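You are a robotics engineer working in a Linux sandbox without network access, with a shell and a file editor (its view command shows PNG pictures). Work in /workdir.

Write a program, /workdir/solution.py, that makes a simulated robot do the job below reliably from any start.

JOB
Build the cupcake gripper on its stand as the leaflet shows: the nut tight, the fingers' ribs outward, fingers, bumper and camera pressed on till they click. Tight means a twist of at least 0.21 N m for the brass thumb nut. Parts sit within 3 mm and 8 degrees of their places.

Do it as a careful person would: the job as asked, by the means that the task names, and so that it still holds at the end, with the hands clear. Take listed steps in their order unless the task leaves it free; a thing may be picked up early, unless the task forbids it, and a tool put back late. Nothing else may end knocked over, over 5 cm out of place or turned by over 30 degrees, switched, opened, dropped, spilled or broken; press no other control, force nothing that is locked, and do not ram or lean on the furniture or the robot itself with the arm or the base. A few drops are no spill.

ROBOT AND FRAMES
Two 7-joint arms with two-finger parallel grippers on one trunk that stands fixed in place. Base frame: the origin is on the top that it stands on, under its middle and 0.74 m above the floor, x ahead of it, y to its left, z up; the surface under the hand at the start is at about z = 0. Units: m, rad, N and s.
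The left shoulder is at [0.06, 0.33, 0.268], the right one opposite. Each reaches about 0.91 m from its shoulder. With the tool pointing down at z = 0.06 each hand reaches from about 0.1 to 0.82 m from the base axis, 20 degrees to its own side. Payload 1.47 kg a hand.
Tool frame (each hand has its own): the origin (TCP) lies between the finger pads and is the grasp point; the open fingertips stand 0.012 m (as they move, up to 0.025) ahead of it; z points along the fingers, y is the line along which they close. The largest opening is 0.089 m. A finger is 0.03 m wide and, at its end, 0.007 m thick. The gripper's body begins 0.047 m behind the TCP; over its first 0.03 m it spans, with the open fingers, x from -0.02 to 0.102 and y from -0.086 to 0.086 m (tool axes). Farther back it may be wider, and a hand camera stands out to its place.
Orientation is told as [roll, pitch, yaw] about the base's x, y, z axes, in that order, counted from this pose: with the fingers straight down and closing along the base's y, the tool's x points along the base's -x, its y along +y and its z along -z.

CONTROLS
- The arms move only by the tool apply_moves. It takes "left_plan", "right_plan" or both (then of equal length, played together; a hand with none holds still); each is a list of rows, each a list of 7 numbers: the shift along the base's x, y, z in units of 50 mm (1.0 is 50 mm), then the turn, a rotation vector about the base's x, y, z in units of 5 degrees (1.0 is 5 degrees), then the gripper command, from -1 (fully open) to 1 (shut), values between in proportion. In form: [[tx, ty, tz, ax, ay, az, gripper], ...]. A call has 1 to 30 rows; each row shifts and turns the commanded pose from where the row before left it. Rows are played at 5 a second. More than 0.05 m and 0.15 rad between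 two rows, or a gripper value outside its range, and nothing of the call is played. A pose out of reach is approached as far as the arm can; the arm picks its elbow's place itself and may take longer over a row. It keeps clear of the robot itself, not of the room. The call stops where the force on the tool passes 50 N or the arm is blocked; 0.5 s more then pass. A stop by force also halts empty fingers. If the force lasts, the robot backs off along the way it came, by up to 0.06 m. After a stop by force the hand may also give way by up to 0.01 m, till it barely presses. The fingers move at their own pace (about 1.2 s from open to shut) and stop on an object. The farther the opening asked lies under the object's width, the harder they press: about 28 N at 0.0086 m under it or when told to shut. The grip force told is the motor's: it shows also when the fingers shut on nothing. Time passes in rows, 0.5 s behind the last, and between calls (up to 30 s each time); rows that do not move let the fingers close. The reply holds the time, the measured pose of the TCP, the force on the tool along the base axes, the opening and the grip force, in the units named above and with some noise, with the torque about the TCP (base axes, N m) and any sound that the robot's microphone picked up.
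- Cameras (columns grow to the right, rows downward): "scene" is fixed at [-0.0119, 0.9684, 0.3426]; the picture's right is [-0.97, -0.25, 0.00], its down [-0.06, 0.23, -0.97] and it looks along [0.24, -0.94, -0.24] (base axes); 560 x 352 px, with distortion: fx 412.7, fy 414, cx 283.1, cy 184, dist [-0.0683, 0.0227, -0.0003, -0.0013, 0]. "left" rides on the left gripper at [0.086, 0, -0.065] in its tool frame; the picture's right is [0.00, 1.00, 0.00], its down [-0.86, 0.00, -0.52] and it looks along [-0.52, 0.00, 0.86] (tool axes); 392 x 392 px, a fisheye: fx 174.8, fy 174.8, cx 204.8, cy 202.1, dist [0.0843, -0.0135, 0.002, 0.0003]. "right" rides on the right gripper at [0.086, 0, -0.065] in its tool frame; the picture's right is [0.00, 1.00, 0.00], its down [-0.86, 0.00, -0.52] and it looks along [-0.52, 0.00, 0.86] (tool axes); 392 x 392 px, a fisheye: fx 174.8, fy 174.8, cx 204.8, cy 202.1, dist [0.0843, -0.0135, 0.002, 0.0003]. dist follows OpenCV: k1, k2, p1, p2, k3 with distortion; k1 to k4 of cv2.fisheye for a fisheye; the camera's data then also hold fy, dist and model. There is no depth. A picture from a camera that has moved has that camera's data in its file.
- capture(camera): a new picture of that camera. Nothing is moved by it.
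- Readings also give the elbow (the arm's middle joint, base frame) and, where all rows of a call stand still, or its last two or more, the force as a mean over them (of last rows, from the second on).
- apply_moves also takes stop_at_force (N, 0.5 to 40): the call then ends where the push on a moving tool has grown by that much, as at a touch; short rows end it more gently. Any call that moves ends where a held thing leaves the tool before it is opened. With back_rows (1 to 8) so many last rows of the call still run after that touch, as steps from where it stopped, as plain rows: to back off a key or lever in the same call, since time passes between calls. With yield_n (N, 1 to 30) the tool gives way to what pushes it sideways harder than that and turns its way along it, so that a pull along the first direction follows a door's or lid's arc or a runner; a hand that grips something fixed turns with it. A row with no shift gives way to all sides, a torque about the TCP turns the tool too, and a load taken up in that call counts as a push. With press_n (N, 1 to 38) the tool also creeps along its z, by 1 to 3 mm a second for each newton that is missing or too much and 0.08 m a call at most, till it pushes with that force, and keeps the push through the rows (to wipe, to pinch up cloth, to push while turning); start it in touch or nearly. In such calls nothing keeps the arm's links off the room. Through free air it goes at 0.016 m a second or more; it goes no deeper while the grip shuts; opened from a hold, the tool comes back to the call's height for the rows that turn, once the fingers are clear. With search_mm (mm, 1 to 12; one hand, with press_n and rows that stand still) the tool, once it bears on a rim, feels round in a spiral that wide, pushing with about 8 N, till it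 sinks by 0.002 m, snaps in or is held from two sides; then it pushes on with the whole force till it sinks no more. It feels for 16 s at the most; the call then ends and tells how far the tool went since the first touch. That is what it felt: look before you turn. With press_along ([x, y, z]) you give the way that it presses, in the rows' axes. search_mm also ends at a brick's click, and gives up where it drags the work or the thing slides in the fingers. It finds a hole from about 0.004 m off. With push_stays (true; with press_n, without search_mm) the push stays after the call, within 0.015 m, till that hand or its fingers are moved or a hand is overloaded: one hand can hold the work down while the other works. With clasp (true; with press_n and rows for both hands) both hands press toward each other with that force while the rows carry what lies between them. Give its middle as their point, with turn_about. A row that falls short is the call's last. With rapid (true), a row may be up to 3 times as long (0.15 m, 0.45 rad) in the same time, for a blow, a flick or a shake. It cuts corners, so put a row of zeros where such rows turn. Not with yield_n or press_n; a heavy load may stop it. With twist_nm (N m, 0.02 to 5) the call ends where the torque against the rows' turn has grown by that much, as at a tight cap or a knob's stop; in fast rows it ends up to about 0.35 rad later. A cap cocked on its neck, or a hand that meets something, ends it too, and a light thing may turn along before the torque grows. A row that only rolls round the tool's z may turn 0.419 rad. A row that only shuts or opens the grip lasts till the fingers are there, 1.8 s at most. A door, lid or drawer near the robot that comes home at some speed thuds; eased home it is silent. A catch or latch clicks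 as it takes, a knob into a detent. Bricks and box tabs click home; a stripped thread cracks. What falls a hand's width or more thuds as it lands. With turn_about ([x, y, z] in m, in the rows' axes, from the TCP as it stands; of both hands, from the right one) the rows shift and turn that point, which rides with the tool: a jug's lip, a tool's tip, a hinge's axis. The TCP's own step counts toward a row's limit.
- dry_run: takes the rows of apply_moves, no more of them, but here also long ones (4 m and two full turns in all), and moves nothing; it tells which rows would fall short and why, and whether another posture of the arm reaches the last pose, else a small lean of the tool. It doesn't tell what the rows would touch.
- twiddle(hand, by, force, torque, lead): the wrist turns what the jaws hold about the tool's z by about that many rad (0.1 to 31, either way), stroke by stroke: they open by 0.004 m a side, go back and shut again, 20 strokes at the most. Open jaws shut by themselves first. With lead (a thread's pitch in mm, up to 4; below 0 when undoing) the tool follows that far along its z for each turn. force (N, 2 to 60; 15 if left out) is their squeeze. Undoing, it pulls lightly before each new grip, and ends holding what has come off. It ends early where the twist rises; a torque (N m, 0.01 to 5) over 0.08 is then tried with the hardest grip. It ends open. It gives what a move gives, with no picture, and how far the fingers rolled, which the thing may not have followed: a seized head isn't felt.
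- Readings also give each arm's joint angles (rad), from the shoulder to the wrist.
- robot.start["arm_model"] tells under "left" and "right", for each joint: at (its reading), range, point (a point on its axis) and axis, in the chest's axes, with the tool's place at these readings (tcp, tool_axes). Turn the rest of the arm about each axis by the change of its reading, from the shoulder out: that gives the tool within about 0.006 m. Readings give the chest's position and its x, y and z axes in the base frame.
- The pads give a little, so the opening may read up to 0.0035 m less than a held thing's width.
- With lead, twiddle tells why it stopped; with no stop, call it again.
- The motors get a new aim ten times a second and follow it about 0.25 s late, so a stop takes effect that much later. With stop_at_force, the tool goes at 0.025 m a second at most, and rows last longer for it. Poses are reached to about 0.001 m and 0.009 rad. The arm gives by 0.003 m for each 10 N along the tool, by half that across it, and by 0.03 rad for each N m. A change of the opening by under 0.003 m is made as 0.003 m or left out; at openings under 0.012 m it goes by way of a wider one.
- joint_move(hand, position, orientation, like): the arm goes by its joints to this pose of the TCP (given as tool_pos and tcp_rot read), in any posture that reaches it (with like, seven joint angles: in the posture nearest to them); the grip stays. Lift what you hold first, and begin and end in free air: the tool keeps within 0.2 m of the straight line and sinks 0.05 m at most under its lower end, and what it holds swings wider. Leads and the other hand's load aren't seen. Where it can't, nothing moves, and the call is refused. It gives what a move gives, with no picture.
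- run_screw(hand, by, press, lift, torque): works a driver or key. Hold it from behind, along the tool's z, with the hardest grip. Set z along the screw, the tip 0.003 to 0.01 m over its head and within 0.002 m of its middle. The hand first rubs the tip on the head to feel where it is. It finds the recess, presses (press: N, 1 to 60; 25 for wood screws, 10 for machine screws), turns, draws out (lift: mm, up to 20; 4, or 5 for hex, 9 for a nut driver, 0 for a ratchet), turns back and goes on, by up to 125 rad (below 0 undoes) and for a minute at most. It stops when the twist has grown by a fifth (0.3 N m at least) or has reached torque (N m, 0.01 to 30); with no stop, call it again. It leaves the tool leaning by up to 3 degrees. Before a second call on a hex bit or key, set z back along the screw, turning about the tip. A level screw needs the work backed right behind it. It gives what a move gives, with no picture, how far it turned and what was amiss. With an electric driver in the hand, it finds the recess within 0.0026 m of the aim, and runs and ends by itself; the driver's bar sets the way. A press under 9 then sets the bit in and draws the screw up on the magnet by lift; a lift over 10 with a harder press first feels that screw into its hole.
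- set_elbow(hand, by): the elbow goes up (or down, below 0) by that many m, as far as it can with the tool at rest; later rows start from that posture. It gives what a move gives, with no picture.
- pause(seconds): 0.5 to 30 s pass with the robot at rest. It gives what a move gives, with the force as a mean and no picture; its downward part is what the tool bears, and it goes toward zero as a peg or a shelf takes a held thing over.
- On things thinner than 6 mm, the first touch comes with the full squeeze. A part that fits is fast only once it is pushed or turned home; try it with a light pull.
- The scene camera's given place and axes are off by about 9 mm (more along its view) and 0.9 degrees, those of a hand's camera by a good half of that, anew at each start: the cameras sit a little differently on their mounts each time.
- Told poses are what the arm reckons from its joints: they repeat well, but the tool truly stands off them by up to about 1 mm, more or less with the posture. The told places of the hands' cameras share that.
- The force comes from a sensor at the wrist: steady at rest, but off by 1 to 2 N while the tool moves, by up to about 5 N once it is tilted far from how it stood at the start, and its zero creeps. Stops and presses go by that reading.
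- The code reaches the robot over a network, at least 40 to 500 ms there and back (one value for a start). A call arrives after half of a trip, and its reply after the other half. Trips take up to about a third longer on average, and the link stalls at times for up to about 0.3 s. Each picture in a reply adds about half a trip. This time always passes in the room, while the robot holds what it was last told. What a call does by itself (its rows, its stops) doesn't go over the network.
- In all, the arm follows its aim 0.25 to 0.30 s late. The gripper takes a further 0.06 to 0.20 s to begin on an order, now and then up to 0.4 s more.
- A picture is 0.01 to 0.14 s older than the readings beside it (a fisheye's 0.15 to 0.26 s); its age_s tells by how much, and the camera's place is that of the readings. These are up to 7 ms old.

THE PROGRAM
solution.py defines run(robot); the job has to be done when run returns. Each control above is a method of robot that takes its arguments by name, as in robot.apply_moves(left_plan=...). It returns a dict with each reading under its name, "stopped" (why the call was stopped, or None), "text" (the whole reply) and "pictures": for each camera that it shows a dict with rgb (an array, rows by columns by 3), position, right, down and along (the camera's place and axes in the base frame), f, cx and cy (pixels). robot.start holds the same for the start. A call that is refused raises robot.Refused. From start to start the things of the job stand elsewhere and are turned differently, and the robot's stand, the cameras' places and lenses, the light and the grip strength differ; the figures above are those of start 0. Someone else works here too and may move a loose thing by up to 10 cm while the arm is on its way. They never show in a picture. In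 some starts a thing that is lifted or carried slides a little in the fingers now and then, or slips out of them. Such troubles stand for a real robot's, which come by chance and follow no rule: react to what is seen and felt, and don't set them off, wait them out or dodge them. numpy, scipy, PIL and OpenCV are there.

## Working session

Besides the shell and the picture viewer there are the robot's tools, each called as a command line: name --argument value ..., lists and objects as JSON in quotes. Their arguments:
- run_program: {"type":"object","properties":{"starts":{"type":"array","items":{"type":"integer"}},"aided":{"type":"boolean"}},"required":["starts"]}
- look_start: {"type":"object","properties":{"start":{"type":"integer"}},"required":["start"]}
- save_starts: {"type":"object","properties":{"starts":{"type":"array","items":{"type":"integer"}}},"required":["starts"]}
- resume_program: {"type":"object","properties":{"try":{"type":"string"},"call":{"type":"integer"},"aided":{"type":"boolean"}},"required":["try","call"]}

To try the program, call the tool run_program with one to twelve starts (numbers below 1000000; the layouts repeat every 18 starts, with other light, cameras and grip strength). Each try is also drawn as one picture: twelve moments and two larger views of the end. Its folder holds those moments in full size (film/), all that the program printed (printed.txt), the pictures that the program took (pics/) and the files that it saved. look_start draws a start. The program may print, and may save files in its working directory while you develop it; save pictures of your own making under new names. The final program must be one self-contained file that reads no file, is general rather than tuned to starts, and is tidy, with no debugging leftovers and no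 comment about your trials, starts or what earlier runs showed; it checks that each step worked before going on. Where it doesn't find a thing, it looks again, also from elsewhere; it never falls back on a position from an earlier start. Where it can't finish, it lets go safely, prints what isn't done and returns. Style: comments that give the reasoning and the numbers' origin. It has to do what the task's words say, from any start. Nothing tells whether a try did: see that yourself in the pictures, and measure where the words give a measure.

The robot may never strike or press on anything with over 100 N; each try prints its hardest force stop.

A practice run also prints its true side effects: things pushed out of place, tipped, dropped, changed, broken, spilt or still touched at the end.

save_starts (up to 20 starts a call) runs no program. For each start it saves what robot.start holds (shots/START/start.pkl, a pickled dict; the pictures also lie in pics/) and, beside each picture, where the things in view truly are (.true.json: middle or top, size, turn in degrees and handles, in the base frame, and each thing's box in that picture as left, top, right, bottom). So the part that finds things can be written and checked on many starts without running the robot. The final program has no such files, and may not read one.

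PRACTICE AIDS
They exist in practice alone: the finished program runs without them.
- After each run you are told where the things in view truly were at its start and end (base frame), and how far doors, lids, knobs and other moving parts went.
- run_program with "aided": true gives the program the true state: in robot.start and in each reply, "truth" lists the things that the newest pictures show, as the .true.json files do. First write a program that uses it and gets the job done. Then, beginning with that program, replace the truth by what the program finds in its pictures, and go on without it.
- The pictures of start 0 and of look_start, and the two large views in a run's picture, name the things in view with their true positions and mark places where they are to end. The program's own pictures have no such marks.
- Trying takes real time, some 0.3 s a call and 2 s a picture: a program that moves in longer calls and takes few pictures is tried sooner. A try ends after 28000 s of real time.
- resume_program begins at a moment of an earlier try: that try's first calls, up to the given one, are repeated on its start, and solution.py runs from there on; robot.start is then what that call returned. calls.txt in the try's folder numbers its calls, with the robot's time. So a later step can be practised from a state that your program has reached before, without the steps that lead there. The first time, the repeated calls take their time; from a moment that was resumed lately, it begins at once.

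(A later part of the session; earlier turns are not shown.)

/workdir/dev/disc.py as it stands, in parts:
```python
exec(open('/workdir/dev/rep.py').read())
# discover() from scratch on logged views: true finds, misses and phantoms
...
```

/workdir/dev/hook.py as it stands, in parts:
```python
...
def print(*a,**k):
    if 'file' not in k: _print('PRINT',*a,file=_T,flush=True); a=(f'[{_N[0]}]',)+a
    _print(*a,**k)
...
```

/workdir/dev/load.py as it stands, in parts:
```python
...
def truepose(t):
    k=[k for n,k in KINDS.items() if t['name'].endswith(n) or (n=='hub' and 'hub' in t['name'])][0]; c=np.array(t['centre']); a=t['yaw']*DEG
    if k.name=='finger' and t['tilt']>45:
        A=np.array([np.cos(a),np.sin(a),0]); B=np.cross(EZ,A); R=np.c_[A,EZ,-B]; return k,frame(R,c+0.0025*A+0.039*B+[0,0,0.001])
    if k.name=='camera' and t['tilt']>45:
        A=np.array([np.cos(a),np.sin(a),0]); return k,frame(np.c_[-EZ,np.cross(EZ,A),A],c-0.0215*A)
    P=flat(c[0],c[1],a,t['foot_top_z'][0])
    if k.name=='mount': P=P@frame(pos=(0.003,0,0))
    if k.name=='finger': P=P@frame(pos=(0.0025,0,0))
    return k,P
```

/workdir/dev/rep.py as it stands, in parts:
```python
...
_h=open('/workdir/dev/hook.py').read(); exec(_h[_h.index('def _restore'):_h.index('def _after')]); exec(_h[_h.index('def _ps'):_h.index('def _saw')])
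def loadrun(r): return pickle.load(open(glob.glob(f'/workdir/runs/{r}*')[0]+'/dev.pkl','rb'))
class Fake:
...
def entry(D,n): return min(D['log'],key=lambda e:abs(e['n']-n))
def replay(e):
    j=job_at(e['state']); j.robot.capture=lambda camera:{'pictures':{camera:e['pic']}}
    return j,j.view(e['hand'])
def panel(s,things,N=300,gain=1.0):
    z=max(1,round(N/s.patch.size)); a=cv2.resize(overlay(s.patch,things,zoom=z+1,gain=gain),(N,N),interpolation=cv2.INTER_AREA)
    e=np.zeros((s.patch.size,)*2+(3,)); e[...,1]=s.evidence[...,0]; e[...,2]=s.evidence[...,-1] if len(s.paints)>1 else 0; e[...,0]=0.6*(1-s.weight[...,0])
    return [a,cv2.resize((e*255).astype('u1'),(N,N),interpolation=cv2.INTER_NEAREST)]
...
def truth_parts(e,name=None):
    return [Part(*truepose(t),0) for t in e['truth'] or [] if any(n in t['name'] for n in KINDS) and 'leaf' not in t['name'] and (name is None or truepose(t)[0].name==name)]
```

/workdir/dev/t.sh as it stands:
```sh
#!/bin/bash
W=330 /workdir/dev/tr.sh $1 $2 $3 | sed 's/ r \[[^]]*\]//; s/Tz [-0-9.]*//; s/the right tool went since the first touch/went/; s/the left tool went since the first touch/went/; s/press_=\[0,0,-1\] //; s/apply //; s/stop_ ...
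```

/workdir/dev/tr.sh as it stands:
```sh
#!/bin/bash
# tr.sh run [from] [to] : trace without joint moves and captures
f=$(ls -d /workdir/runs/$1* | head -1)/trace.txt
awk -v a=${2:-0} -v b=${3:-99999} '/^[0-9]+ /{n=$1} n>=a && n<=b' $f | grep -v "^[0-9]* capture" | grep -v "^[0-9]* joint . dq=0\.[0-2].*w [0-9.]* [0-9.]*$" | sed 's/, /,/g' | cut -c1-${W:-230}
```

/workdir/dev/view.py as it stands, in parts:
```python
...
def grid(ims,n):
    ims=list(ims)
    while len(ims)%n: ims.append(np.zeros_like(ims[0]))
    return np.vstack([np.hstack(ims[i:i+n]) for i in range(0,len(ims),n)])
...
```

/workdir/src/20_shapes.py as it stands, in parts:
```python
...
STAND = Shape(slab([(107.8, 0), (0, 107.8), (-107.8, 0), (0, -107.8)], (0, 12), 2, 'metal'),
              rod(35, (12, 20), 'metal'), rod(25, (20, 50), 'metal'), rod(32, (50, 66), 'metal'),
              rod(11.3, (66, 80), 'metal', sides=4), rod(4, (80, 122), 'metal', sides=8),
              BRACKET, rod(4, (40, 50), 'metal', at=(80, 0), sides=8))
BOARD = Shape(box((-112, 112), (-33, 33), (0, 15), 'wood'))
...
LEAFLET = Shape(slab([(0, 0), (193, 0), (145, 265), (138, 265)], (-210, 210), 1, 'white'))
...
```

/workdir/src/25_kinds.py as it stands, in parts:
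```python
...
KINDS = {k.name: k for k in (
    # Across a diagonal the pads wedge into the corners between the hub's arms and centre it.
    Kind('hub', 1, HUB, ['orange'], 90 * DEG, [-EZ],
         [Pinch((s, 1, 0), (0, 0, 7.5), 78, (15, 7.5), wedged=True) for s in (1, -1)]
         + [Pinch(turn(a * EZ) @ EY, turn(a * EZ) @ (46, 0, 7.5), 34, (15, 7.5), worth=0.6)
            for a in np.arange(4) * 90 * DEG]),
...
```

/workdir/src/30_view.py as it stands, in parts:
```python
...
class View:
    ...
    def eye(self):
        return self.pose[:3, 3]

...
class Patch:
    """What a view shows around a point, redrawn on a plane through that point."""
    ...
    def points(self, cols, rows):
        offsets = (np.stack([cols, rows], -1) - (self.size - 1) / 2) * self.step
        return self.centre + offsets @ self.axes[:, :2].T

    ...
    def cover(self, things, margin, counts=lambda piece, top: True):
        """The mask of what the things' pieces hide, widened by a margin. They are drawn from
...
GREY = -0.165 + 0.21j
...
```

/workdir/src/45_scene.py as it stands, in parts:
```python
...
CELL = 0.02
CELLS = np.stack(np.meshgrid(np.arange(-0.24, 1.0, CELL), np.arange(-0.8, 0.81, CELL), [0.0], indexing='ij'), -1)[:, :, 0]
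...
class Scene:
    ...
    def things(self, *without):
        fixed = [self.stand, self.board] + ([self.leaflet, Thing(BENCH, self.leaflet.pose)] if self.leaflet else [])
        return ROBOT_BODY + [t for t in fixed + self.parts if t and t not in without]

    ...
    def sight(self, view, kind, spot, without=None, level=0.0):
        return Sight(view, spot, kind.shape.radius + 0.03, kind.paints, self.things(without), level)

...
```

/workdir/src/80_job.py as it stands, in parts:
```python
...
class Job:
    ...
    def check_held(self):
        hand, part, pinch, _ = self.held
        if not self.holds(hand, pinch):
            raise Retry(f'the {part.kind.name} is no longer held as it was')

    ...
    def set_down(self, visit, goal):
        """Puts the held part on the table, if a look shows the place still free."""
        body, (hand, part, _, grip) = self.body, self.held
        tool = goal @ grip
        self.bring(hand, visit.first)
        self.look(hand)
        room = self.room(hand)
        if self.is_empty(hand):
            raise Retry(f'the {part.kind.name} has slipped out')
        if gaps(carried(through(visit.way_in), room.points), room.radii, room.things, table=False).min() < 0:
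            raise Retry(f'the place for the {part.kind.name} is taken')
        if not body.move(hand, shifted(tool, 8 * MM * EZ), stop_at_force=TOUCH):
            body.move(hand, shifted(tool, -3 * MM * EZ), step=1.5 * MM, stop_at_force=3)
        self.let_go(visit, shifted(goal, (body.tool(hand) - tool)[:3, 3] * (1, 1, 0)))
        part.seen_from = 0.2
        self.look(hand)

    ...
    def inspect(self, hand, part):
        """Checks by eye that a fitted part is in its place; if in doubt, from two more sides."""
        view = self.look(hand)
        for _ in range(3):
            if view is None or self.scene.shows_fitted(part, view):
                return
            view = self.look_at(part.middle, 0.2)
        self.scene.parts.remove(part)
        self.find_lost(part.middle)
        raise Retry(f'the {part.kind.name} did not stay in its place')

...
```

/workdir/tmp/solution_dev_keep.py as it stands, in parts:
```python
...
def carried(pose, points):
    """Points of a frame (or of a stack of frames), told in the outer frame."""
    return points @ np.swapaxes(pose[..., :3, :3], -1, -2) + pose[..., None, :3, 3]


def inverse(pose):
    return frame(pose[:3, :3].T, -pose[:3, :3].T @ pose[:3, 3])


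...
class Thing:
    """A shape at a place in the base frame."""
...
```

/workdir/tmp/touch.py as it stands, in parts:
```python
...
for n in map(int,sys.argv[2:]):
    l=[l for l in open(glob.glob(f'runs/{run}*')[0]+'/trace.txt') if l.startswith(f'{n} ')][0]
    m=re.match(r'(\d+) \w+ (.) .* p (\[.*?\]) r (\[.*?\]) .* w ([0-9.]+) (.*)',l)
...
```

View /workdir/tmp/a.png

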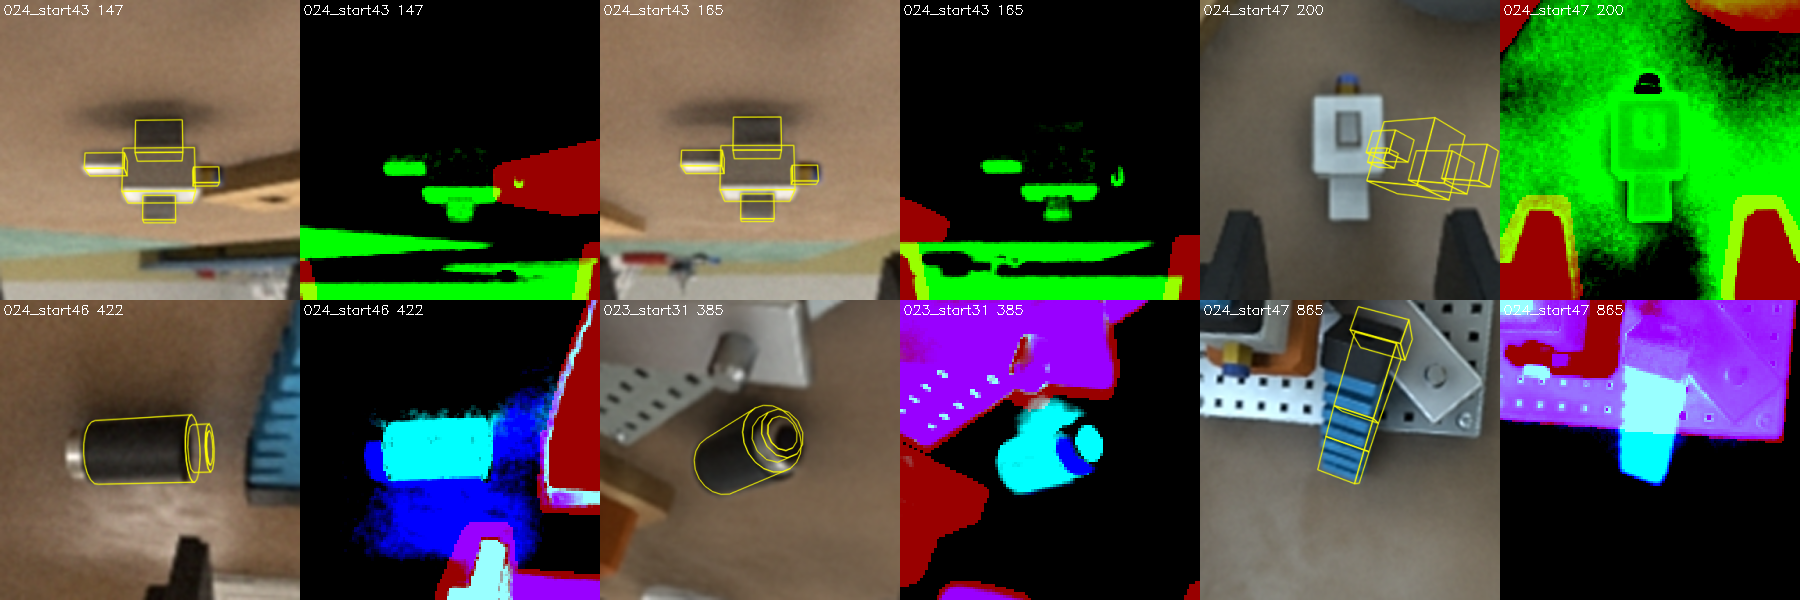

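```bash
cd /workdir && export OMP_NUM_THREADS=1 && cat > tmp/drops.py <<'E'
exec(open('dev/rep.py').read())
import os,re
nr=0
for d in sorted(glob.glob('runs/0[12][0-9]_*')+glob.glob('runs/0[3-9][0-9]_*')):
    if not os.path.exists(d+'/dev.pkl') or d<'runs/'+(sys.argv[1] if len(sys.argv)>1 else '015'): continue
    T=open(d+'/trace.txt').read().split('\n')
    try: D=pickle.load(open(d+'/dev.pkl','rb'))
    except Exception: continue
    nr+=1; kind=None; n=0
    for l in T:
        m=re.match(r'(\d+) ',l)
        if m: n=int(m.group(1))
        if l.startswith('CHOSE'): kind=l.split()[1].split('@')[0]
        if l.startswith('PRINT') and any(w in l for w in('left the tool','no longer held','slipped out','did not stay')):
            before=[e for e in D['log'] if e['n']<n-3 and e['truth'] and not e['state']['held']]; after=[e for e in D['log'] if e['n']>n and e['truth']]
            if not after or not before: print(d,n,kind,'?'); continue
            S=after[0]['state']['stand']
            f=lambda e:[t for t in e['truth'] if t['name'].endswith(kind) or (kind in('hub','disc','nut') and kind in t['name'])]
            new=[t for t in f(after[0]) if all(np.linalg.norm(np.subtract(t['centre'],u['centre']))>0.0015 for u in f(before[-1]))]
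            print(d[5:],n,kind,[( (carried(inverse(S),np.array([t['centre']]))[0]*1000).round().astype(int).tolist(),t['tilt'],round(t['foot_top_z'][0]*1000)) for t in new],l[20:50])
print(nr,'runs')
E
python3 tmp/drops.py
```

```text
015_start3 458 camera [([78, 184, 22], 180, 0)] the right arm stopped on its w
018_start11 379 mount [([-172, -102, 19], 0, 0)] the right arm stopped on its w
018_start14 130 mount [([77, -314, 12], 90, 0)] the mount is no longer held as
018_start15 70 hub [([-177, -117, 8], 0, 0)] the hub is no longer held as i
018_start15 300 mount [([130, -101, 19], 0, 0)] the mount is no longer held as
018_start15 425 nut [] the nut is no longer held as i
018_start15 798 camera [([301, 79, 12], 90, -3)] the left arm stopped on its wa
018_start17 108 mount [] the mount is no longer held as
018_start17 258 mount [([-125, -137, 19], 0, 0)] the right arm stopped on its w
020_start27 569 finger [([92, 232, 13], 88, -3)] the finger is no longer held a
020_start32 318 finger [([169, 286, 11], 92, -2)] the right arm stopped on its w
020_start32 412 finger [([214, 89, 11], 92, -2)] the right arm stopped on its w
023_start18 246 nut [([48, 284, 8], 0, 0)] the nut is no longer held as i
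023_start18 552 finger [([305, 280, 11], 92, -2)] the right arm stopped on its w
023_start50 257 mount [([-107, -50, 12], 90, 0)] the right arm stopped on its w
024_start39 141 mount [] the mount is no longer held as
024_start43 184 mount [([135, -218, 12], 90, 0)] the left arm stopped on its wa
024_start43 230 mount [([169, -187, 12], 90, 0)] the left arm stopped on its wa
024_start43 475 finger [([335, 37, 13], 88, -3)] the right arm stopped on its w
024_start45 212 disc [([197, -34, 5], 0, 0)] the disc is no longer held as 
024_start47 245 mount [([367, -5, 19], 0, 0)] the mount has slipped out.
024_start47 446 finger [([69, -37, 35], 125, 0)] the left arm stopped on its wa
024_start48 128 mount [] the mount is no longer held as
58 runs
```

```bash
cd /workdir && dev/t.sh 024_start47 440 1000 | grep -v "^[0-9]* [lr] " | grep -v "new nut\|lost nut\|new camera\|lost camera\|~ camera" | cut -c1-165 | tail -62
```

```text
    HELD finger@[232.1,-21.7,152.3] y-136 r0 d0.00 tilt0  truth[-1.1,-0.3,0.7] yaw-136.0 tilt0
INSPECT True finger@[232.2,-21.9,135.5] y-135 r0 d0.15 [0.97 0.31]  truth[-0.2,-1.1,0.5] yaw-136.0 tilt0 hub hub@[262.1,8.0,73.5] y45 r0 d0.16  truth[-0.1,-0.0,-0.5]
STATE 711 finger
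CHOSE finger@[563.0,-157.1,11.2] y-48 r2 d0.26 left pinch1 lean26 open44 cost0.6/1.4 final=False goal[180.0,-202.6,0.0] cpu325
    ~ finger@[562.9,-157.6,11.2] y-49 r2 d0.14 by 0.6  truth[-1.9,-1.4,-0.2] yaw-48.0 tilt92
    HELD finger@[179.6,-200.1,88.6] y-90 r0 d0.00 tilt0  truth[-1.6,-0.9,2.4] yaw-90.0 tilt0
    ~ finger@[179.4,-200.1,38.5] y-88 r0 d0.14 by 1.5  truth[-0.4,-1.9,0.5] yaw-90.0 tilt0
STATE 732 finger
CHOSE finger@[179.4,-200.1,38.5] y-88 r0 d0.14 left pinch0 lean0 open40 cost0.0/0.2 final=True goal[293.9,39.9,97.0] cpu328
    ~ finger@[179.5,-200.2,38.5] y-89 r0 d0.16 by 0.2  truth[-0.5,-1.8,0.5] yaw-90.0 tilt0
    HELD finger@[291.9,38.5,152.1] y45 r0 d0.00 tilt0  truth[0.1,0.5,-0.1] yaw45.0 tilt0
PRINT Trying again: the finger has slid by 5 mm in the jaws.
    HELD finger@[279.6,-239.9,88.2] y0 r0 d0.00 tilt0  truth[-4.6,-0.1,0.8] yaw0.0 tilt0
    ~ finger@[276.4,-240.2,38.5] y-0 r0 d0.15 by 3.9  truth[-0.4,0.2,0.5] yaw0.0 tilt0
STATE 758 finger
CHOSE finger@[276.4,-240.2,38.5] y-0 r0 d0.15 left pinch0 lean0 open40 cost0.1/0.2 final=True goal[293.9,39.9,97.0] cpu331
    ~ finger@[276.4,-240.1,38.5] y0 r0 d0.16 by 0.1  truth[-0.4,0.1,0.5] yaw0.0 tilt0
    HELD finger@[292.0,38.3,152.4] y45 r0 d0.00 tilt0  truth[0.0,-0.3,0.6] yaw45.0 tilt0
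INSPECT True finger@[292.0,38.0,135.5] y45 r0 d0.16 [0.91 0.3 ]  truth[-0.0,-1.0,0.5] yaw45.0 tilt0 hub hub@[262.1,8.0,73.5] y45 r0 d0.16  truth[-0.1,-0.0,-0.5] yaw4
STATE 778 finger
CHOSE finger@[453.6,-362.0,11.2] y-28 r2 d0.22 right pinch1 lean26 open44 cost0.8/2.1 final=False goal[277.7,-241.3,0.0] cpu332
    ~ finger@[455.2,-362.1,11.2] y-27 r2 d0.15 by 1.8  truth[-1.2,-1.9,-0.2] yaw-27.0 tilt92
    HELD finger@[280.2,-239.4,88.7] y-150 r0 d0.00 tilt0  truth[-22.2,35.4,-24.7] yaw-151.0 tilt98
    ~ finger@[260.6,-205.0,11.2] y-148 r2 d0.15 by 106.9  truth[-1.6,1.0,-0.2] yaw-148.0 tilt92
STATE 804 finger
CHOSE finger@[260.6,-205.0,11.2] y-148 r2 d0.15 right pinch1 lean26 open44 cost1.5/2.1 final=False goal[297.7,-241.3,0.0] cpu336
    ~ finger@[260.3,-203.9,11.2] y-148 r2 d0.15 by 1.3  truth[-1.3,-0.1,-0.2] yaw-148.0 tilt92
    HELD finger@[299.4,-239.2,88.2] y-150 r0 d0.00 tilt0  truth[-1.4,-0.8,1.8] yaw-150.0 tilt0
    ~ finger@[300.0,-239.7,38.5] y-149 r0 d0.15 by 0.7  truth[-1.0,0.7,0.5] yaw-150.0 tilt0
STATE 827 finger
CHOSE finger@[300.0,-239.7,38.5] y-149 r0 d0.15 left pinch0 lean0 open40 cost0.2/0.0 final=True goal[230.3,39.8,97.0] cpu339
    ~ finger@[299.8,-239.0,38.5] y-149 r0 d0.16 by 0.9  truth[-0.8,-0.0,0.5] yaw-150.0 tilt0
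    + new finger@[201.1,-38.6,11.2] y25 r2 d0.27  truth[23.9,-22.4,23.8] yaw-142.0 tilt125
    HELD finger@[232.6,38.4,152.2] y135 r0 d0.00 tilt0  truth[-0.6,-0.4,-4.2] yaw135.0 tilt1
INSPECT True finger@[232.1,38.0,135.5] y135 r0 d0.16 [0.97 0.78]  truth[-0.1,0.0,0.5] yaw135.0 tilt0 hub hub@[262.1,8.0,73.5] y45 r0 d0.16  truth[-0.1,-0.0,-0.5] yaw
STATE 857 finger
PRINT Trying again: no untried grip is left for the finger.
STATE 867 finger
    ~ finger@[213.3,-66.6,38.5] y127 r0 d0.26 by 83.9  truth[11.7,5.6,-3.5] yaw-143.0 tilt125
CHOSE finger@[213.3,-66.6,38.5] y127 r0 d0.26 left pinch1 lean35 open44 cost0.8/1.1 final=False goal[281.3,-242.3,0.0] cpu362
    HELD finger@[279.6,-240.1,89.0] y-60 r0 d0.00 tilt0  truth[-17.6,-12.9,-12.0] yaw30.0 tilt104
    ~ finger@[286.8,-240.7,38.5] y125 r0 d0.18 by 42.0  truth[-26.8,-16.3,-25.5] yaw-146.0 tilt88
STATE 897 finger
CHOSE finger@[286.8,-240.7,38.5] y125 r0 d0.18 left pinch0 lean0 open40 cost2.1/0.0 final=True goal[294.0,-23.7,97.0] cpu365
    ~ finger@[261.4,-254.8,12.0] y-145 r1 d0.16 by 83.9  truth[-1.4,-2.2,1.0] yaw-146.0 tilt88
PRINT Trying again: the finger is not where it was.
STATE 902 finger
CHOSE finger@[261.4,-254.8,12.0] y-145 r1 d0.16 right pinch0 lean43 open40 cost0.1/2.0 final=False goal[202.3,-201.3,0.0] cpu366
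    ~ finger@[261.3,-255.4,12.0] y-146 r1 d0.18 by 1.4  truth[-1.3,-1.6,1.0] yaw-146.0 tilt88
    HELD finger@[200.2,-199.7,87.8] y-30 r0 d0.00 tilt0  truth[0.8,-0.3,-1.8] yaw-31.0 tilt1
    ~ finger@[201.9,-200.6,38.5] y-30 r0 d0.18 by 2.3  truth[-0.9,-0.4,0.5] yaw-30.0 tilt0
STATE 926 finger
CHOSE finger@[201.9,-200.6,38.5] y-30 r0 d0.18 left pinch0 lean0 open40 cost0.1/0.0 final=True goal[294.0,-23.7,97.0] cpu368
    ~ finger@[201.8,-200.7,38.5] y-30 r0 d0.16 by 0.2  truth[-0.8,-0.3,0.5] yaw-30.0 tilt0
    HELD finger@[292.0,-21.4,152.3] y-45 r0 d0.00 tilt0  truth[-1.0,-0.6,-3.3] yaw-45.0 tilt0
INSPECT True finger@[291.8,-22.2,135.5] y-46 r0 d0.16 [0.96 0.32]  truth[0.2,-0.8,0.5] yaw-46.0 tilt0 hub hub@[262.1,8.0,73.5] y44 r0 d0.16  truth[-0.1,-0.0,-0.5] ya
STATE 952 camera
CHOSE camera@[444.2,-192.1,12.0] y23 r1 d0.17 right pinch0 lean45 open44 cost2.0/0.3 final=False goal[420.0,-140.0,0.0] cpu370
    HELD camera@[419.8,-139.7,71.4] y150 r0 d0.00 tilt0  truth[0.2,-0.3,-0.4] yaw-30.0 tilt0
STATE 978 camera
CHOSE camera@[419.7,-139.3,21.5] y150 r0 d0.18 left pinch6 lean16 open44 cost0.2/0.0 final=True goal[262.3,-72.0,40.0] cpu373
    HELD camera@[262.5,-72.1,79.5] y-150 r0 d0.00 tilt0  truth[-0.5,-0.9,0.5] yaw30.0 tilt0
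```

```bash
cd /workdir && cat src/60_plan.py
```

```text
# --------------------------------------------------------------------------
# Planning one move of a part: where to take it, with which hand, and where to put it
# --------------------------------------------------------------------------

class Step:
    """One step of the leaflet. `pinches` are the kind's pinches for it, `tips` the heights on
    the part where the fingertips may end. Above the table: `rim` is where the part's underside
    meets what it goes onto, `depth` where the hand takes it, `seat` where it ends."""

    def __init__(self, kind, pinches, tips, rim, depth, seat, press, clicks=False, lean=0):
        self.kind, self.pinches = KINDS[kind], KINDS[kind].pinches[pinches]
        self.tips, self.rim, self.depth, self.seat = (np.array(v) * MM for v in (tips, rim, depth, seat))
        self.press, self.clicks, self.lean = press, clicks, lean * DEG


# The disc is let go on the stud, since the mounts are in the jaws' way below that. The nut
# slides down to where the thread takes. Clicks take 20 to 25 N; a loose fit only needs feeling for.
# For the camera the hand leans outward, which keeps it 10 mm off the fingers.
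STEPS = [Step('hub', slice(2), (2, 4), 122, 66, 66, 8),
         Step('mount', slice(1), (16, 17.5, 19), 81, 68, 68, 10),
         Step('disc', slice(12), (3, 4.5), 122, 96.5, 87, 8),
         Step('nut', slice(12), (4, 6), 122, 103, 103, 8),
         Step('bumper', slice(12), (3, 6), 122, 114, 114, 20, clicks=True),
         Step('finger', slice(1), (30,), 106, 97, 97, 25, clicks=True),
         Step('camera', slice(12), (16, 20), 50, 40, 40, 25, clicks=True, lean=16)]

LEAST_GAP = 1.4 * MM        # for the pads: parts and stand are known to about 1 mm
HOVER = 0.06                # the way back from a grip; from there the camera sees the part whole
MOST_LEAN = 66 * DEG        # of the tool from straight down


def grip_frame(pinch, approach, side, along=0.0, depth=0.0):
    """The tool in the part's frame, the pads' tips `depth` past the pinch's point."""
    closing = side * pinch.axis
    across = np.cross(closing, approach)
    return frame(np.column_stack([across, closing, approach]),
                 pinch.point + along * across + (depth - tip_ahead(pinch.reads)) * approach)


def fitting_grips(step):
    """The grips from above by which a part is put in its place, as (pinch, frames, worths)."""
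    for pinch, side in itertools.product(step.pinches, (1, -1)):
        approach = turn(-side * step.lean * pinch.axis) @ -EZ
        frames = [grip_frame(pinch, approach, side, depth=pinch.point[2] - tips) for tips in step.tips]
        yield pinch, np.array(frames), 1 - 0.1 * np.arange(len(frames))


def turning_angle(pinch, rest, new_rest):
    """By how much a part turns about the jaws' line from one rest to the other, or None if it can't."""
    up, new_up = rest[2, :3], new_rest[2, :3]
    if abs(up @ pinch.axis) > 0.35 or abs((up - new_up) @ pinch.axis) > 0.35:
        return None
    angle = np.arctan2(np.cross(up, new_up) @ pinch.axis, up @ new_up - (up @ pinch.axis) * (new_up @ pinch.axis))
    return angle if abs(angle) < 2 * MOST_LEAN - 20 * DEG else None


def moves_to_upright(kind):
    """For each rest, how often the part has to be turned over till it is upright."""
    links = [[any(turning_angle(p, a, b) is not None for p in kind.pinches) for b in kind.rests] for a in kind.rests]
    return dijkstra(np.array(links, float), indices=0)


def moving_grips(part, new_rest):
    """Grips by which a part can be set down in a rest, the least leaning first."""
    kind, found = part.kind, []
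    rest = frame(part.pose[:3, :3], (0, 0, part.pose[2, 3]))
    offsets = np.array(list(itertools.product(np.arange(-12, 13, 2), np.arange(-3, 20)))) * MM
    for pinch in kind.pinches:
        angle = turning_angle(pinch, rest, kind.rests[new_rest])
        if angle is None:
            continue
        down = -unit(rest[2, :3] - (rest[2, :3] @ pinch.axis) * pinch.axis)
        for lean in angle / 2 + np.array([0, 10, -10, 20, -20, 35, -35, 45, -45, 55, -55, 65, -65]) * DEG:
            worst = max(abs(lean), abs(lean - angle))
            if worst < (DEG if pinch.wedged else MOST_LEAN):
                found += [(worst / 1.5 - pinch.worth, len(found) + n, pinch, turn(lean * pinch.axis) @ down, side)
                          for n, side in enumerate((1, -1))]
    for _, _, pinch, approach, side in sorted(found, key=lambda f: f[:2]):
        base = grip_frame(pinch, approach, side)
        across, ahead = (pinch.patch @ base[:3, [0, 2]]).T[:, None] - offsets.T[..., None]
        covered = ((abs(across) < PAD_HALF_WIDTH) & (ahead < 0) & (ahead > -PAD_LENGTH)).mean(1)
        worths = covered - 15 * abs(offsets[:, 0]) - 3 * offsets[:, 1]
        frames = np.tile(base, (len(offsets), 1, 1))
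        frames[:, :3, 3] += offsets @ base[:3, [0, 2]].T
        good = (covered > 0.3) & ((offsets[:, 0] == 0) | (not pinch.wedged))
        points, radii = hand_points(pinch.reads)
        for lying in (rest, kind.rests[new_rest]):      # the hand has to stay above the table in both
            lowest = (points @ (lying[2, :3] @ base[:3, :3]) - radii).min()
            good &= frames[:, :, 3] @ lying[2] + lowest > LEAST_GAP + 0.3 * MM
        best = np.nonzero(good)[0][np.argsort(-worths[good])][:60]
        if len(best):
            yield pinch, frames[best], worths[best]


def has_failed(failed, hand, tool):
    return any(h == hand and np.linalg.norm(pose[:3, 3] - tool[:3, 3]) < 0.015
               and np.linalg.norm(rotation_between(pose, tool)) < 8 * DEG for h, pose in failed)


class Reach:
    """One visit of a hand, to take a part or to leave it: the tool's poses on the way in and
    on the way out, the postures at their far ends, and how wide the jaws stand while empty."""

    def __init__(self, hand, way_in, way_out, opening, first, last, cost):
        self.hand, self.way_in, self.way_out, self.opening = hand, way_in, way_out, opening
        self.first, self.last, self.cost = first, last, cost
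        self.is_open = None         # whether there are ways to it and from it, once that is known

    @property
    def tool(self):
        return self.way_in[-1]


class Move:
    """A part's move: its grip, the two visits, where it ends, and whether that is its place."""

    def __init__(self, pinch, grip, take, leave, goal, final):
        self.pinch, self.grip, self.take, self.leave, self.goal, self.final = pinch, grip, take, leave, goal, final


class Planner:
    """Plans for one part among the things as they now stand."""

    def __init__(self, arms, parked, things, stand, spots, failed):
        self.arms, self.parked, self.things, self.stand = arms, parked, things, stand
        self.spots, self.failed = spots, failed      # free places on the table; (hand, pose) that failed
        self.seat_visits = {}

    def room(self, hand, opening, extra=(), load=None):
        return Room(self.arms[hand], self.things + list(extra), opening, load, self.parked[hand])

    def visit(self, hand, way_in, way_out, opening, gap):
        """The best posture in which an arm gets along both ways, as a Reach, or None."""
        arm, tool = self.arms[hand], way_in[-1]
        if has_failed(self.failed, hand, tool) or has_failed(self.failed, hand, way_in[0]):
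            return None
        q = arm.postures(tool)
        if not len(q):
            return None
        inward, good_in = arm.follow(q, through(way_in[::-1], 0.015))
        outward, good_out = arm.follow(q, through(way_out, 0.015))
        room, best = self.room(hand, opening), None
        for index in np.nonzero(good_in & good_out)[0][:8]:
            trail = np.vstack([inward[:, index], outward[:, index]])
            body = room.body_gaps(trail).min()
            cost = arm.strain(trail).max() + 60 * max(0, 0.015 - body) + 200 * max(0, 5 * MM - gap)
            if body > 0 and (best is None or cost < best.cost):
                best = Reach(hand, way_in, way_out, opening, inward[-1, index], outward[-1, index], cost)
                if body > 0.015:
                    break
        return best

    def takes(self, part, pinch, frames, worths, hands=HANDS):
        """For the best of these grips that has room: (grip, visit) for each hand that reaches it."""
        tools, best = part.pose @ frames, None
        shut = self.room(HANDS[0], pinch.reads).hand_gaps(tools)
        tools, frames, worths, shut = (v[shut > LEAST_GAP] for v in (tools, frames, worths, shut))
        for spare in (20, 12, 7) if len(tools) else ():
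            opening = min(OPEN, pinch.width + spare * MM)
            gap = np.minimum(shut, self.room(HANDS[0], opening, [part]).hand_gaps(tools))
            scores = np.where(gap > LEAST_GAP, worths + 60 * gap.clip(max=4 * MM) + spare / 200, -np.inf)
            if scores.max() > (best[0] if best else -np.inf):
                best = scores.max(), scores.argmax(), opening, gap[scores.argmax()]
        if best is None:
            return []
        _, index, opening, gap = best
        tool, grip = tools[index], frames[index]
        back = -tool[:3, 2]
        outward = unit((part.middle - self.stand.pose[:3, 3]) * (1, 1, 0))
        ways_in = [[shifted(tool, HOVER * back), tool], [shifted(tool, HOVER * EZ), tool],
                   [shifted(tool, HOVER * EZ + 0.04 * outward), shifted(tool, 0.04 * outward), tool]]
        empty = self.room(HANDS[0], opening, [part])
        way_in = next((w for w in ways_in if empty.hand_gaps(through(w, 5 * MM)).min() > LEAST_GAP), None)
        # A part may touch its neighbour as it lies, or lie partly under the bracket.
        loaded = self.room(HANDS[0], pinch.reads, load=carried(inverse(grip), part.kind.skin))
        least = min(loaded.hand_gaps(tool[None])[0], 0) - 0.7 * MM
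        aside = 3 * MM * EZ + 0.03 * outward
        ways_out = [[tool, shifted(tool, HOVER * EZ)], [tool, shifted(tool, aside), shifted(tool, aside + HOVER * EZ)],
                    [tool, shifted(tool, HOVER * unit(back + EZ))], [tool, shifted(tool, 3 * MM * EZ), shifted(tool, HOVER * back)]]
        way_out = next((w for w in ways_out if loaded.hand_gaps(through(w, 4 * MM)).min() > least), None)
        if way_in is None or way_out is None:
            return []
        # The table is known better than anything else, so nearness to it costs nothing.
        gap = min(gaps(carried(tool[None], empty.points), empty.radii, self.things, table=False)[0], 5 * MM)
        visits = [self.visit(hand, way_in, way_out, opening, gap) for hand in hands]
        return sorted(((grip, v) for v in visits if v), key=lambda pair: pair[1].cost)

    def leaves(self, hand, kind, pinch, grip, goal, rise):
        """The visit that brings a part down to a goal from `rise` above and backs off, or None."""
        tool = goal @ grip
        way_in = [shifted(tool, rise * EZ), tool]
        way_out = [tool, shifted(tool, -max(rise, HOVER) * tool[:3, 2])]
        gap = self.room(hand, pinch.reads).hand_gaps(through(way_in)).min()
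        for spare in (16, 10, 6) if gap > LEAST_GAP else ():
            opening = min(OPEN, pinch.width + spare * MM)
            free = self.room(hand, opening, [Thing(kind.shape, goal)]).hand_gaps(through(way_out)).min()
            if free > LEAST_GAP:
                return self.visit(hand, way_in, way_out, opening, min(gap, free))
        return None

    def is_open(self, visit, part, pinch, grip, taking):
        """Whether the arm gets to a visit from the high posture, and back there."""
        if visit.is_open is None:
            high = np.array([0, *HIGH_POSTURE, visit.first[6]])
            empty = self.room(visit.hand, visit.opening, [part])
            loaded = self.room(visit.hand, pinch.reads, load=carried(inverse(grip), part.kind.skin))
            before, after = (empty, loaded) if taking else (loaded, empty)
            visit.is_open = before.route(visit.first, high) is not None and after.route(visit.last, high) is not None
        return visit.is_open

    def fitting(self, part, step, seats, first_only=False):
        """The best move of an upright part straight to one of the seats, or None."""
        moves, rise = [], step.rim - step.depth + 0.04
        for pinch, frames, worths in fitting_grips(step):
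            for grip, take in self.takes(part, pinch, frames, worths):
                for seat in seats:
                    goal = shifted(seat, (step.depth - step.seat) * EZ)
                    key = (take.hand, *np.round(goal @ grip, 3).ravel())
                    if key not in self.seat_visits:
                        self.seat_visits[key] = self.leaves(take.hand, part.kind, pinch, grip, goal, rise)
                    if self.seat_visits[key]:
                        moves.append(Move(pinch, grip, take, self.seat_visits[key], goal, True))
            if moves and first_only:
                return moves[0]
        moves.sort(key=lambda m: m.take.cost + 2 * m.leave.cost + 0.2 * np.linalg.norm(m.take.last - m.leave.first))
        return next((m for m in moves if self.is_open(m.take, part, m.pinch, m.grip, True)
                     and self.is_open(m.leave, Part(part.kind, m.goal, 0), m.pinch, m.grip, False)), None)

    def better_rests(self, part):
        counts = moves_to_upright(part.kind)
        return [r for r in np.argsort(counts) if counts[r] < counts[part.kind.rest_of(part.pose)]]

    def gets_on(self, part, step, seats):
        """Whether a part that lay so could then be fitted, or at least turned toward upright."""
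        if part.kind.rest_of(part.pose) == 0:
            return self.fitting(part, step, seats, first_only=True) is not None
        return any(self.takes(part, *grips) for rest in self.better_rests(part)
                   for grips in itertools.islice(moving_grips(part, rest), 8))

    def places(self, hand, kind, pinch, grip, rest, posture):
        """Ways to set a held part down in a rest, as (visit, goal): up to four for each free
        spot, those that strain the arm last."""
        loaded, strained = self.room(hand, pinch.reads, load=carried(inverse(grip), kind.skin)), []

        def usable(ways):
            return (way for way in ways if self.is_open(way[0], Part(kind, way[1], 0), pinch, grip, False))
        for spot in self.spots:
            goals = [kind.lying(rest, spot, yaw) for yaw in np.arange(0, 360, 30) * DEG]
            clear = gaps(carried(np.array(goals) @ grip, loaded.points), loaded.radii, self.things, table=False)
            ways = [(self.leaves(hand, kind, pinch, grip, goal, 0.05), goal) for goal, gap in zip(goals, clear) if gap > 0.012]
            ways = sorted((way for way in ways if way[0]),
                          key=lambda way: way[0].cost + 0.3 * np.linalg.norm(posture - way[0].first))[:4]
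            strained += [way for way in ways if way[0].cost > 2.5]
            yield from usable(way for way in ways if way[0].cost <= 2.5)
        yield from usable(sorted(strained, key=lambda way: way[0].cost))

    def setting_down(self, part, rest, step, seats):
        """A move to a free place on the table, in a given rest, from where the job gets on."""
        takes = ((pinch, grip, take) for pinch, frames, worths in moving_grips(part, rest)
                 for grip, take in self.takes(part, pinch, frames, worths) if self.is_open(take, part, pinch, grip, True))
        for pinch, grip, take in itertools.islice(takes, 16):
            for leave, goal in self.places(take.hand, part.kind, pinch, grip, rest, take.last):
                if self.gets_on(Part(part.kind, goal, 0), step, seats):
                    return Move(pinch, grip, take, leave, goal, False)
        return None

    def next_move(self, part, step, seats):
        """Fit the part if that can be done now; else turn it toward upright; else move it into the open."""
        rest = part.kind.rest_of(part.pose)
        move = self.fitting(part, step, seats) if rest == 0 else None
        for new_rest in self.better_rests(part) + [rest]:
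            move = move or self.setting_down(part, new_rest, step, seats)
        return move
```

```bash
cd /workdir && export OMP_NUM_THREADS=1 && cat > tmp/q.py <<'E'
exec(open('dev/rep.py').read())
D=loadrun('024_start47')
ims=[]
for n in (176,180,196,200,215):
    e=entry(D,n); j,v=replay(e); P=np.array([-.092,.079,.019])
    s=j.scene.sight(v,KINDS['mount'],P,[p for p in j.scene.parts if np.linalg.norm(p.middle-P)<0.02][0])
    rgb=s.patch.rgb/v.table; light=rgb.mean(-1); tint=(rgb[...,0]-rgb[...,1]+1j*(rgb[...,2]-rgb[...,1]))/(light+0.02); sh=tint/GREY
    N=s.patch.size
    print(e['n'],'table',v.table.round(),'d%.2f'%np.linalg.norm(P-v.eye))
    for r in (N//2,): 
        print(' light',light[r,::N//16].round(2)); print(' share',sh.real[r,::N//16].round(2))
    ims+= [cv2.resize(e['pic']['rgb'],(300,300)),*panel(s,[],N=300)]
wr('tmp/a.png',grid(ims,6))
E
python3 tmp/q.py
```

```text
174 table [96. 85. 70.] d0.49
 light [1.42 1.42 1.38 1.39 1.4  1.4  2.21 2.49 1.12 0.99 0.72 1.08 1.13 1.17
 1.12 1.04]
 share [0.22 0.19 0.14 0.12 0.22 0.34 1.08 1.17 1.12 1.64 1.12 0.35 0.34 0.34
 0.32 0.79]
181 table [126. 109.  81.] d0.16
 light [0.87 0.94 0.94 0.97 0.97 0.88 0.6  1.82 1.32 1.78 0.78 0.93 1.01 1.06
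 1.09 1.12]
 share [0.61 0.61 0.56 0.64 0.61 0.64 0.89 1.65 1.56 1.68 0.93 0.73 0.68 0.57
 0.64 0.64]
200 table [129. 111.  79.] d0.16
 light [0.8  0.85 0.85 0.87 0.87 0.84 0.69 1.73 1.4  1.76 0.76 0.91 0.96 0.99
 1.04 1.09]
 share [0.74 0.7  0.75 0.75 0.81 0.78 1.18 1.79 1.75 1.8  0.99 0.87 0.8  0.75
 0.76 0.78]
200 table [129. 111.  79.] d0.16
 light [0.8  0.85 0.85 0.87 0.87 0.84 0.69 1.73 1.4  1.76 0.76 0.91 0.96 0.99
 1.04 1.09]
 share [0.74 0.7  0.75 0.75 0.81 0.78 1.18 1.79 1.75 1.8  0.99 0.87 0.8  0.75
 0.76 0.78]
216 table [160. 122.  91.] d0.16
 light [1.02 1.   1.01 0.98 0.96 0.91 1.05 1.19 1.25 0.94 0.88 0.69 0.68 0.68
 0.71 0.68]
 share [ 0.1   0.08  0.14  0.12  0.13  0.18  0.74  1.04  1.07  0.83  0.68 -0.02
  0.02 -0.04 -0.04 -0.12]
```

View /workdir/tmp/a.png

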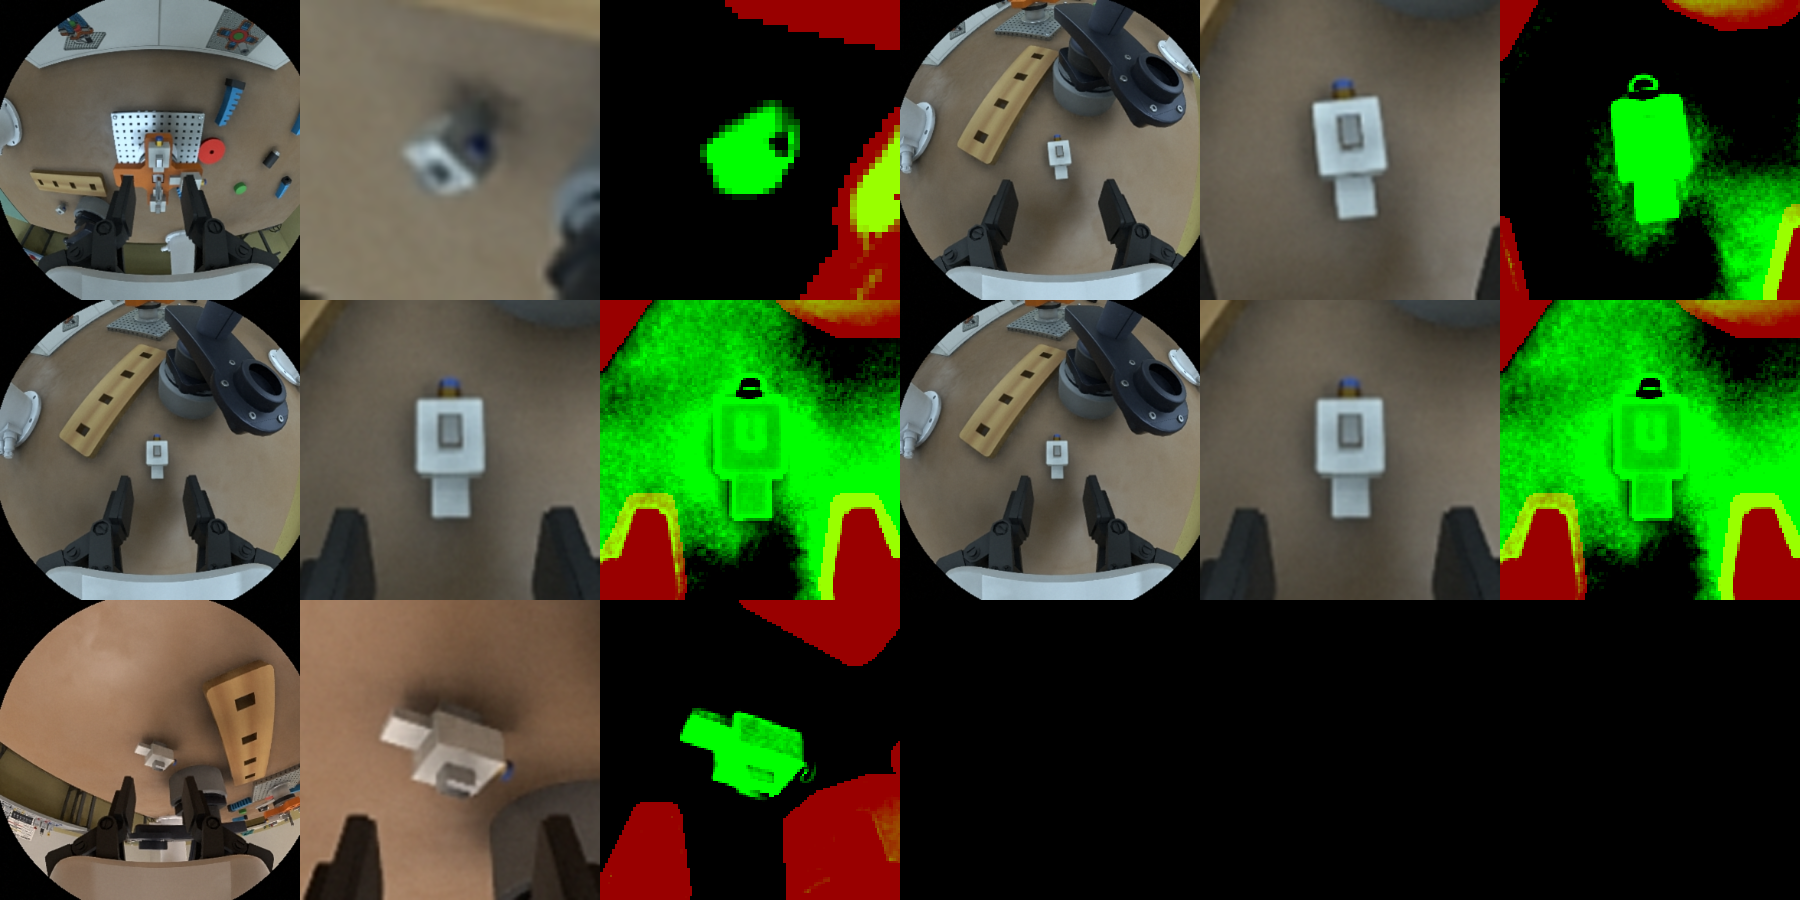

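```bash
cd /workdir && export OMP_NUM_THREADS=1 && sed -n 1,60p src/40_finders.py && cat > tmp/tc.py <<'E'
exec(open('dev/rep.py').read())
import os
out=[]
for d in sorted(glob.glob('runs/02[034]_*'))[int(sys.argv[1])::2]:
    if not os.path.exists(d+'/dev.pkl'): continue
    D=pickle.load(open(d+'/dev.pkl','rb')); bare=ndimage.binary_erosion(D['end']['bare'],iterations=2)
    S=D['end']['stand']
    if S is None: continue
    for e in D['log'][:70:2]:
        j,v=replay(e); j.scene.stand=Thing(STAND,S)
        for k,Sh in(('leaflet',LEAFLET),('board',BOARD)): setattr(j.scene,k,None if D['end'][k] is None else Thing(Sh,D['end'][k]))
        j.scene.parts=truth_parts(e)
        patch=Patch(v,v.eye*(1,1,0),1.2*max(v.eye[2],0.2),50,level=True)
        P=patch.points(*np.indices((50,50))[::-1]); ij=np.round((P[...,:2]-CELLS[0,0,:2])/CELL).astype(int); ok=(ij>=0).all(-1)&(ij<np.array(bare.shape)).all(-1)
        b=np.zeros((50,50),bool); b[ok]=bare[ij[ok][:,0],ij[ok][:,1]]
        b&=patch.shown&~patch.cover(j.scene.things()+v.own,0.01)&(np.linalg.norm(P-S[:3,3],axis=-1)<0.45)
        if b.sum()<40: continue
        out.append(dict(run=d[5:],n=e['n'],hand=e['hand'],ref=np.median(patch.rgb[b],0),est=v.table,rgb=patch.rgb[patch.shown],nb=b.sum()))
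pickle.dump(out,open(f'tmp/tc{sys.argv[1]}.pkl','wb'))
E
python3 tmp/tc.py 0 & python3 tmp/tc.py 1; wait; cat > tmp/tc2.py <<'E'
import pickle,numpy as np
O=sum([pickle.load(open(f'tmp/tc{h}.pkl','rb')) for h in(0,1)],[])
ch=lambda c:np.log(np.array(c)[...,[0,2]]/np.array(c)[...,[1]])
print(len(O))
for r in sorted({(o['run'],o['hand']) for o in O}):
    A=[o for o in O if (o['run'],o['hand'])==r]; R=ch([o['ref'] for o in A]); E=ch([o['est'] for o in A]); err=np.linalg.norm(R-E,axis=1)
    if err.max()>0.06: print(r,len(A),'ref',np.exp(np.median(R,0)).round(2),'sd',R.std(0).round(3),'err',np.percentile(err,[50,90,100]).round(3))
R=ch([o['ref'] for o in O]); print(np.exp(np.percentile(R,[0.5,5,50,95,99.5],axis=0)).round(2).T)
E
python3 tmp/tc2.py
```

```text
# --------------------------------------------------------------------------
# Finding the stand, the leaflet and the board
# --------------------------------------------------------------------------

ROBOT_BODY = [Thing(MAST, np.eye(4))] + [Thing(COLUMN, flat(0.06, y, 0)) for y in (0.33, -0.33)]


def map_of(view, height, step, known, margin=4 * MM):
    """A view as a map on a level plane, and where nothing known stands in the way on it."""
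    half = 1.5 * (view.eye[2] - height)     # out to 56 degrees from straight down
    patch = Patch(view, np.array([*view.eye[:2], height]), half, int(2 * half / step), level=True)
    return patch, patch.shown & ~patch.cover(view.own + known, margin)


def plate_guesses(view):
    """Grey spots of the plate's size with the table around them, as (score, place)."""
    patch, free = map_of(view, PLATE_TOP, 4 * MM, ROBOT_BODY, 15 * MM)
    radius = np.hypot(*np.indices((81, 81)) - 40) * patch.step
    core, ring = radius < 0.07, abs(radius - 0.135) < 0.02      # the plate's corners are at 0.107
    grey = np.where(free, patch.evidence('grey'), 0.5).astype(np.float32)
    scores = cv2.filter2D(grey, -1, core / core.sum() - ring / ring.sum(), borderType=cv2.BORDER_REPLICATE)
    peaks = np.argwhere((scores == ndimage.maximum_filter(scores, 41)) & (scores > 0.45))
    return [(scores[row, col], patch.points(col, row)) for row, col in peaks]


def hole_spots(view, centre):
    """The middles of the small dark spots around a place, on the plane of the plate's top."""
    patch = Patch(view, np.array([*centre[:2], PLATE_TOP]), 0.14, 400, level=True)
    light = blurred(patch.rgb.mean(-1), 1)
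    depth = 1 - light / (cv2.morphologyEx(light, cv2.MORPH_CLOSE, np.ones((15, 15))) + 1)
    peak = ndimage.maximum_filter(depth, 15)
    labels, count = ndimage.label((depth > 0.5 * peak) & (peak > 0.15))
    usable = patch.shown & ~patch.cover(view.own, 8 * MM)
    spots = []
    for index, where in enumerate(ndimage.find_objects(labels), 1):
        blob = labels[where] == index
        # The holes are about 5 mm wide.
        if 10 < blob.sum() * (patch.step / MM) ** 2 < 50 and max(blob.shape) < 13 and usable[where].all():
            row, col = ndimage.center_of_mass(depth[where] * blob)
            spots.append(patch.points(col + where[1].start, row + where[0].start))
    return np.array(spots).reshape(-1, 3)


def hole_grid(spots):
    """The plate's frame (x toward some corner) from the spots, or None. The camera's height
    may be 7 % off before it is calibrated, so the pitch is sought too, and given as a share."""
    if len(spots) < 40:
        return None
    places = spots[:, 0] + 1j * spots[:, 1]
    steps = (HOLE_PITCH * np.arange(0.9, 1.1, 0.01)[:, None] * np.exp(1j * np.arange(0, 90, 0.5) * DEG)).ravel()
    counted = places / steps[:, None]
    phases = np.exp(2j * np.pi * counted.real).mean(1), np.exp(2j * np.pi * counted.imag).mean(1)
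    best = np.argmax(np.minimum(abs(phases[0]), abs(phases[1])))
    offset = (np.angle(phases[0][best]) + 1j * np.angle(phases[1][best])) / (2 * np.pi)
    index = np.round(counted[best] - offset)
    index = index[abs(counted[best] - offset - index) < 0.2]
    if len(index) < 40:
        return None
1187
('020_start19', 'right') 19 ref [1.25 0.77] sd [0.013 0.022] err [0.015 0.038 0.061]
('020_start23', 'left') 23 ref [1.31 0.71] sd [0.016 0.026] err [0.013 0.034 0.073]
('020_start27', 'left') 17 ref [1.26 0.79] sd [0.02  0.029] err [0.014 0.058 0.066]
('020_start27', 'right') 18 ref [1.26 0.79] sd [0.015 0.028] err [0.013 0.035 0.062]
('023_start21', 'right') 20 ref [1.24 0.79] sd [0.015 0.027] err [0.018 0.035 0.075]
('023_start30', 'left') 21 ref [1.22 0.8 ] sd [0.01  0.008] err [0.016 0.058 0.183]
('023_start30', 'right') 14 ref [1.25 0.79] sd [0.014 0.009] err [0.009 0.142 0.203]
('023_start31', 'right') 21 ref [1.18 0.8 ] sd [0.01  0.018] err [0.011 0.027 0.083]
('023_start34', 'right') 16 ref [1.22 0.81] sd [0.011 0.021] err [0.008 0.05  0.063]
('023_start40', 'left') 14 ref [1.21 0.81] sd [0.015 0.03 ] err [0.028 0.194 0.22 ]
('023_start40', 'right') 21 ref [1.23 0.81] sd [0.01  0.016] err [0.028 0.175 0.185]
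('023_start50', 'left') 16 ref [1.27 0.8 ] sd [0.014 0.024] err [0.01  0.154 0.174]
('023_start50', 'right') 19 ref [1.15 0.85] sd [0.013 0.021] err [0.021 0.038 0.061]
('024_start39', 'right') 17 ref [1.25 0.79] sd [0.014 0.021] err [0.018 0.034 0.181]
('024_start44', 'right') 14 ref [1.24 0.81] sd [0.006 0.01 ] err [0.008 0.035 0.21 ]
('024_start46', 'left') 21 ref [1.24 0.78] sd [0.018 0.026] err [0.009 0.032 0.066]
('024_start47', 'left') 25 ref [1.08 0.85] sd [0.009 0.014] err [0.059 0.095 0.196]
('024_start47', 'right') 10 ref [1.32 0.76] sd [0.006 0.012] err [0.01  0.032 0.066]
('024_start48', 'left') 28 ref [1.21 0.78] sd [0.014 0.017] err [0.015 0.041 0.161]
[[1.08 1.16 1.23 1.31 1.33]
 [0.7  0.73 0.78 0.83 0.87]]
```

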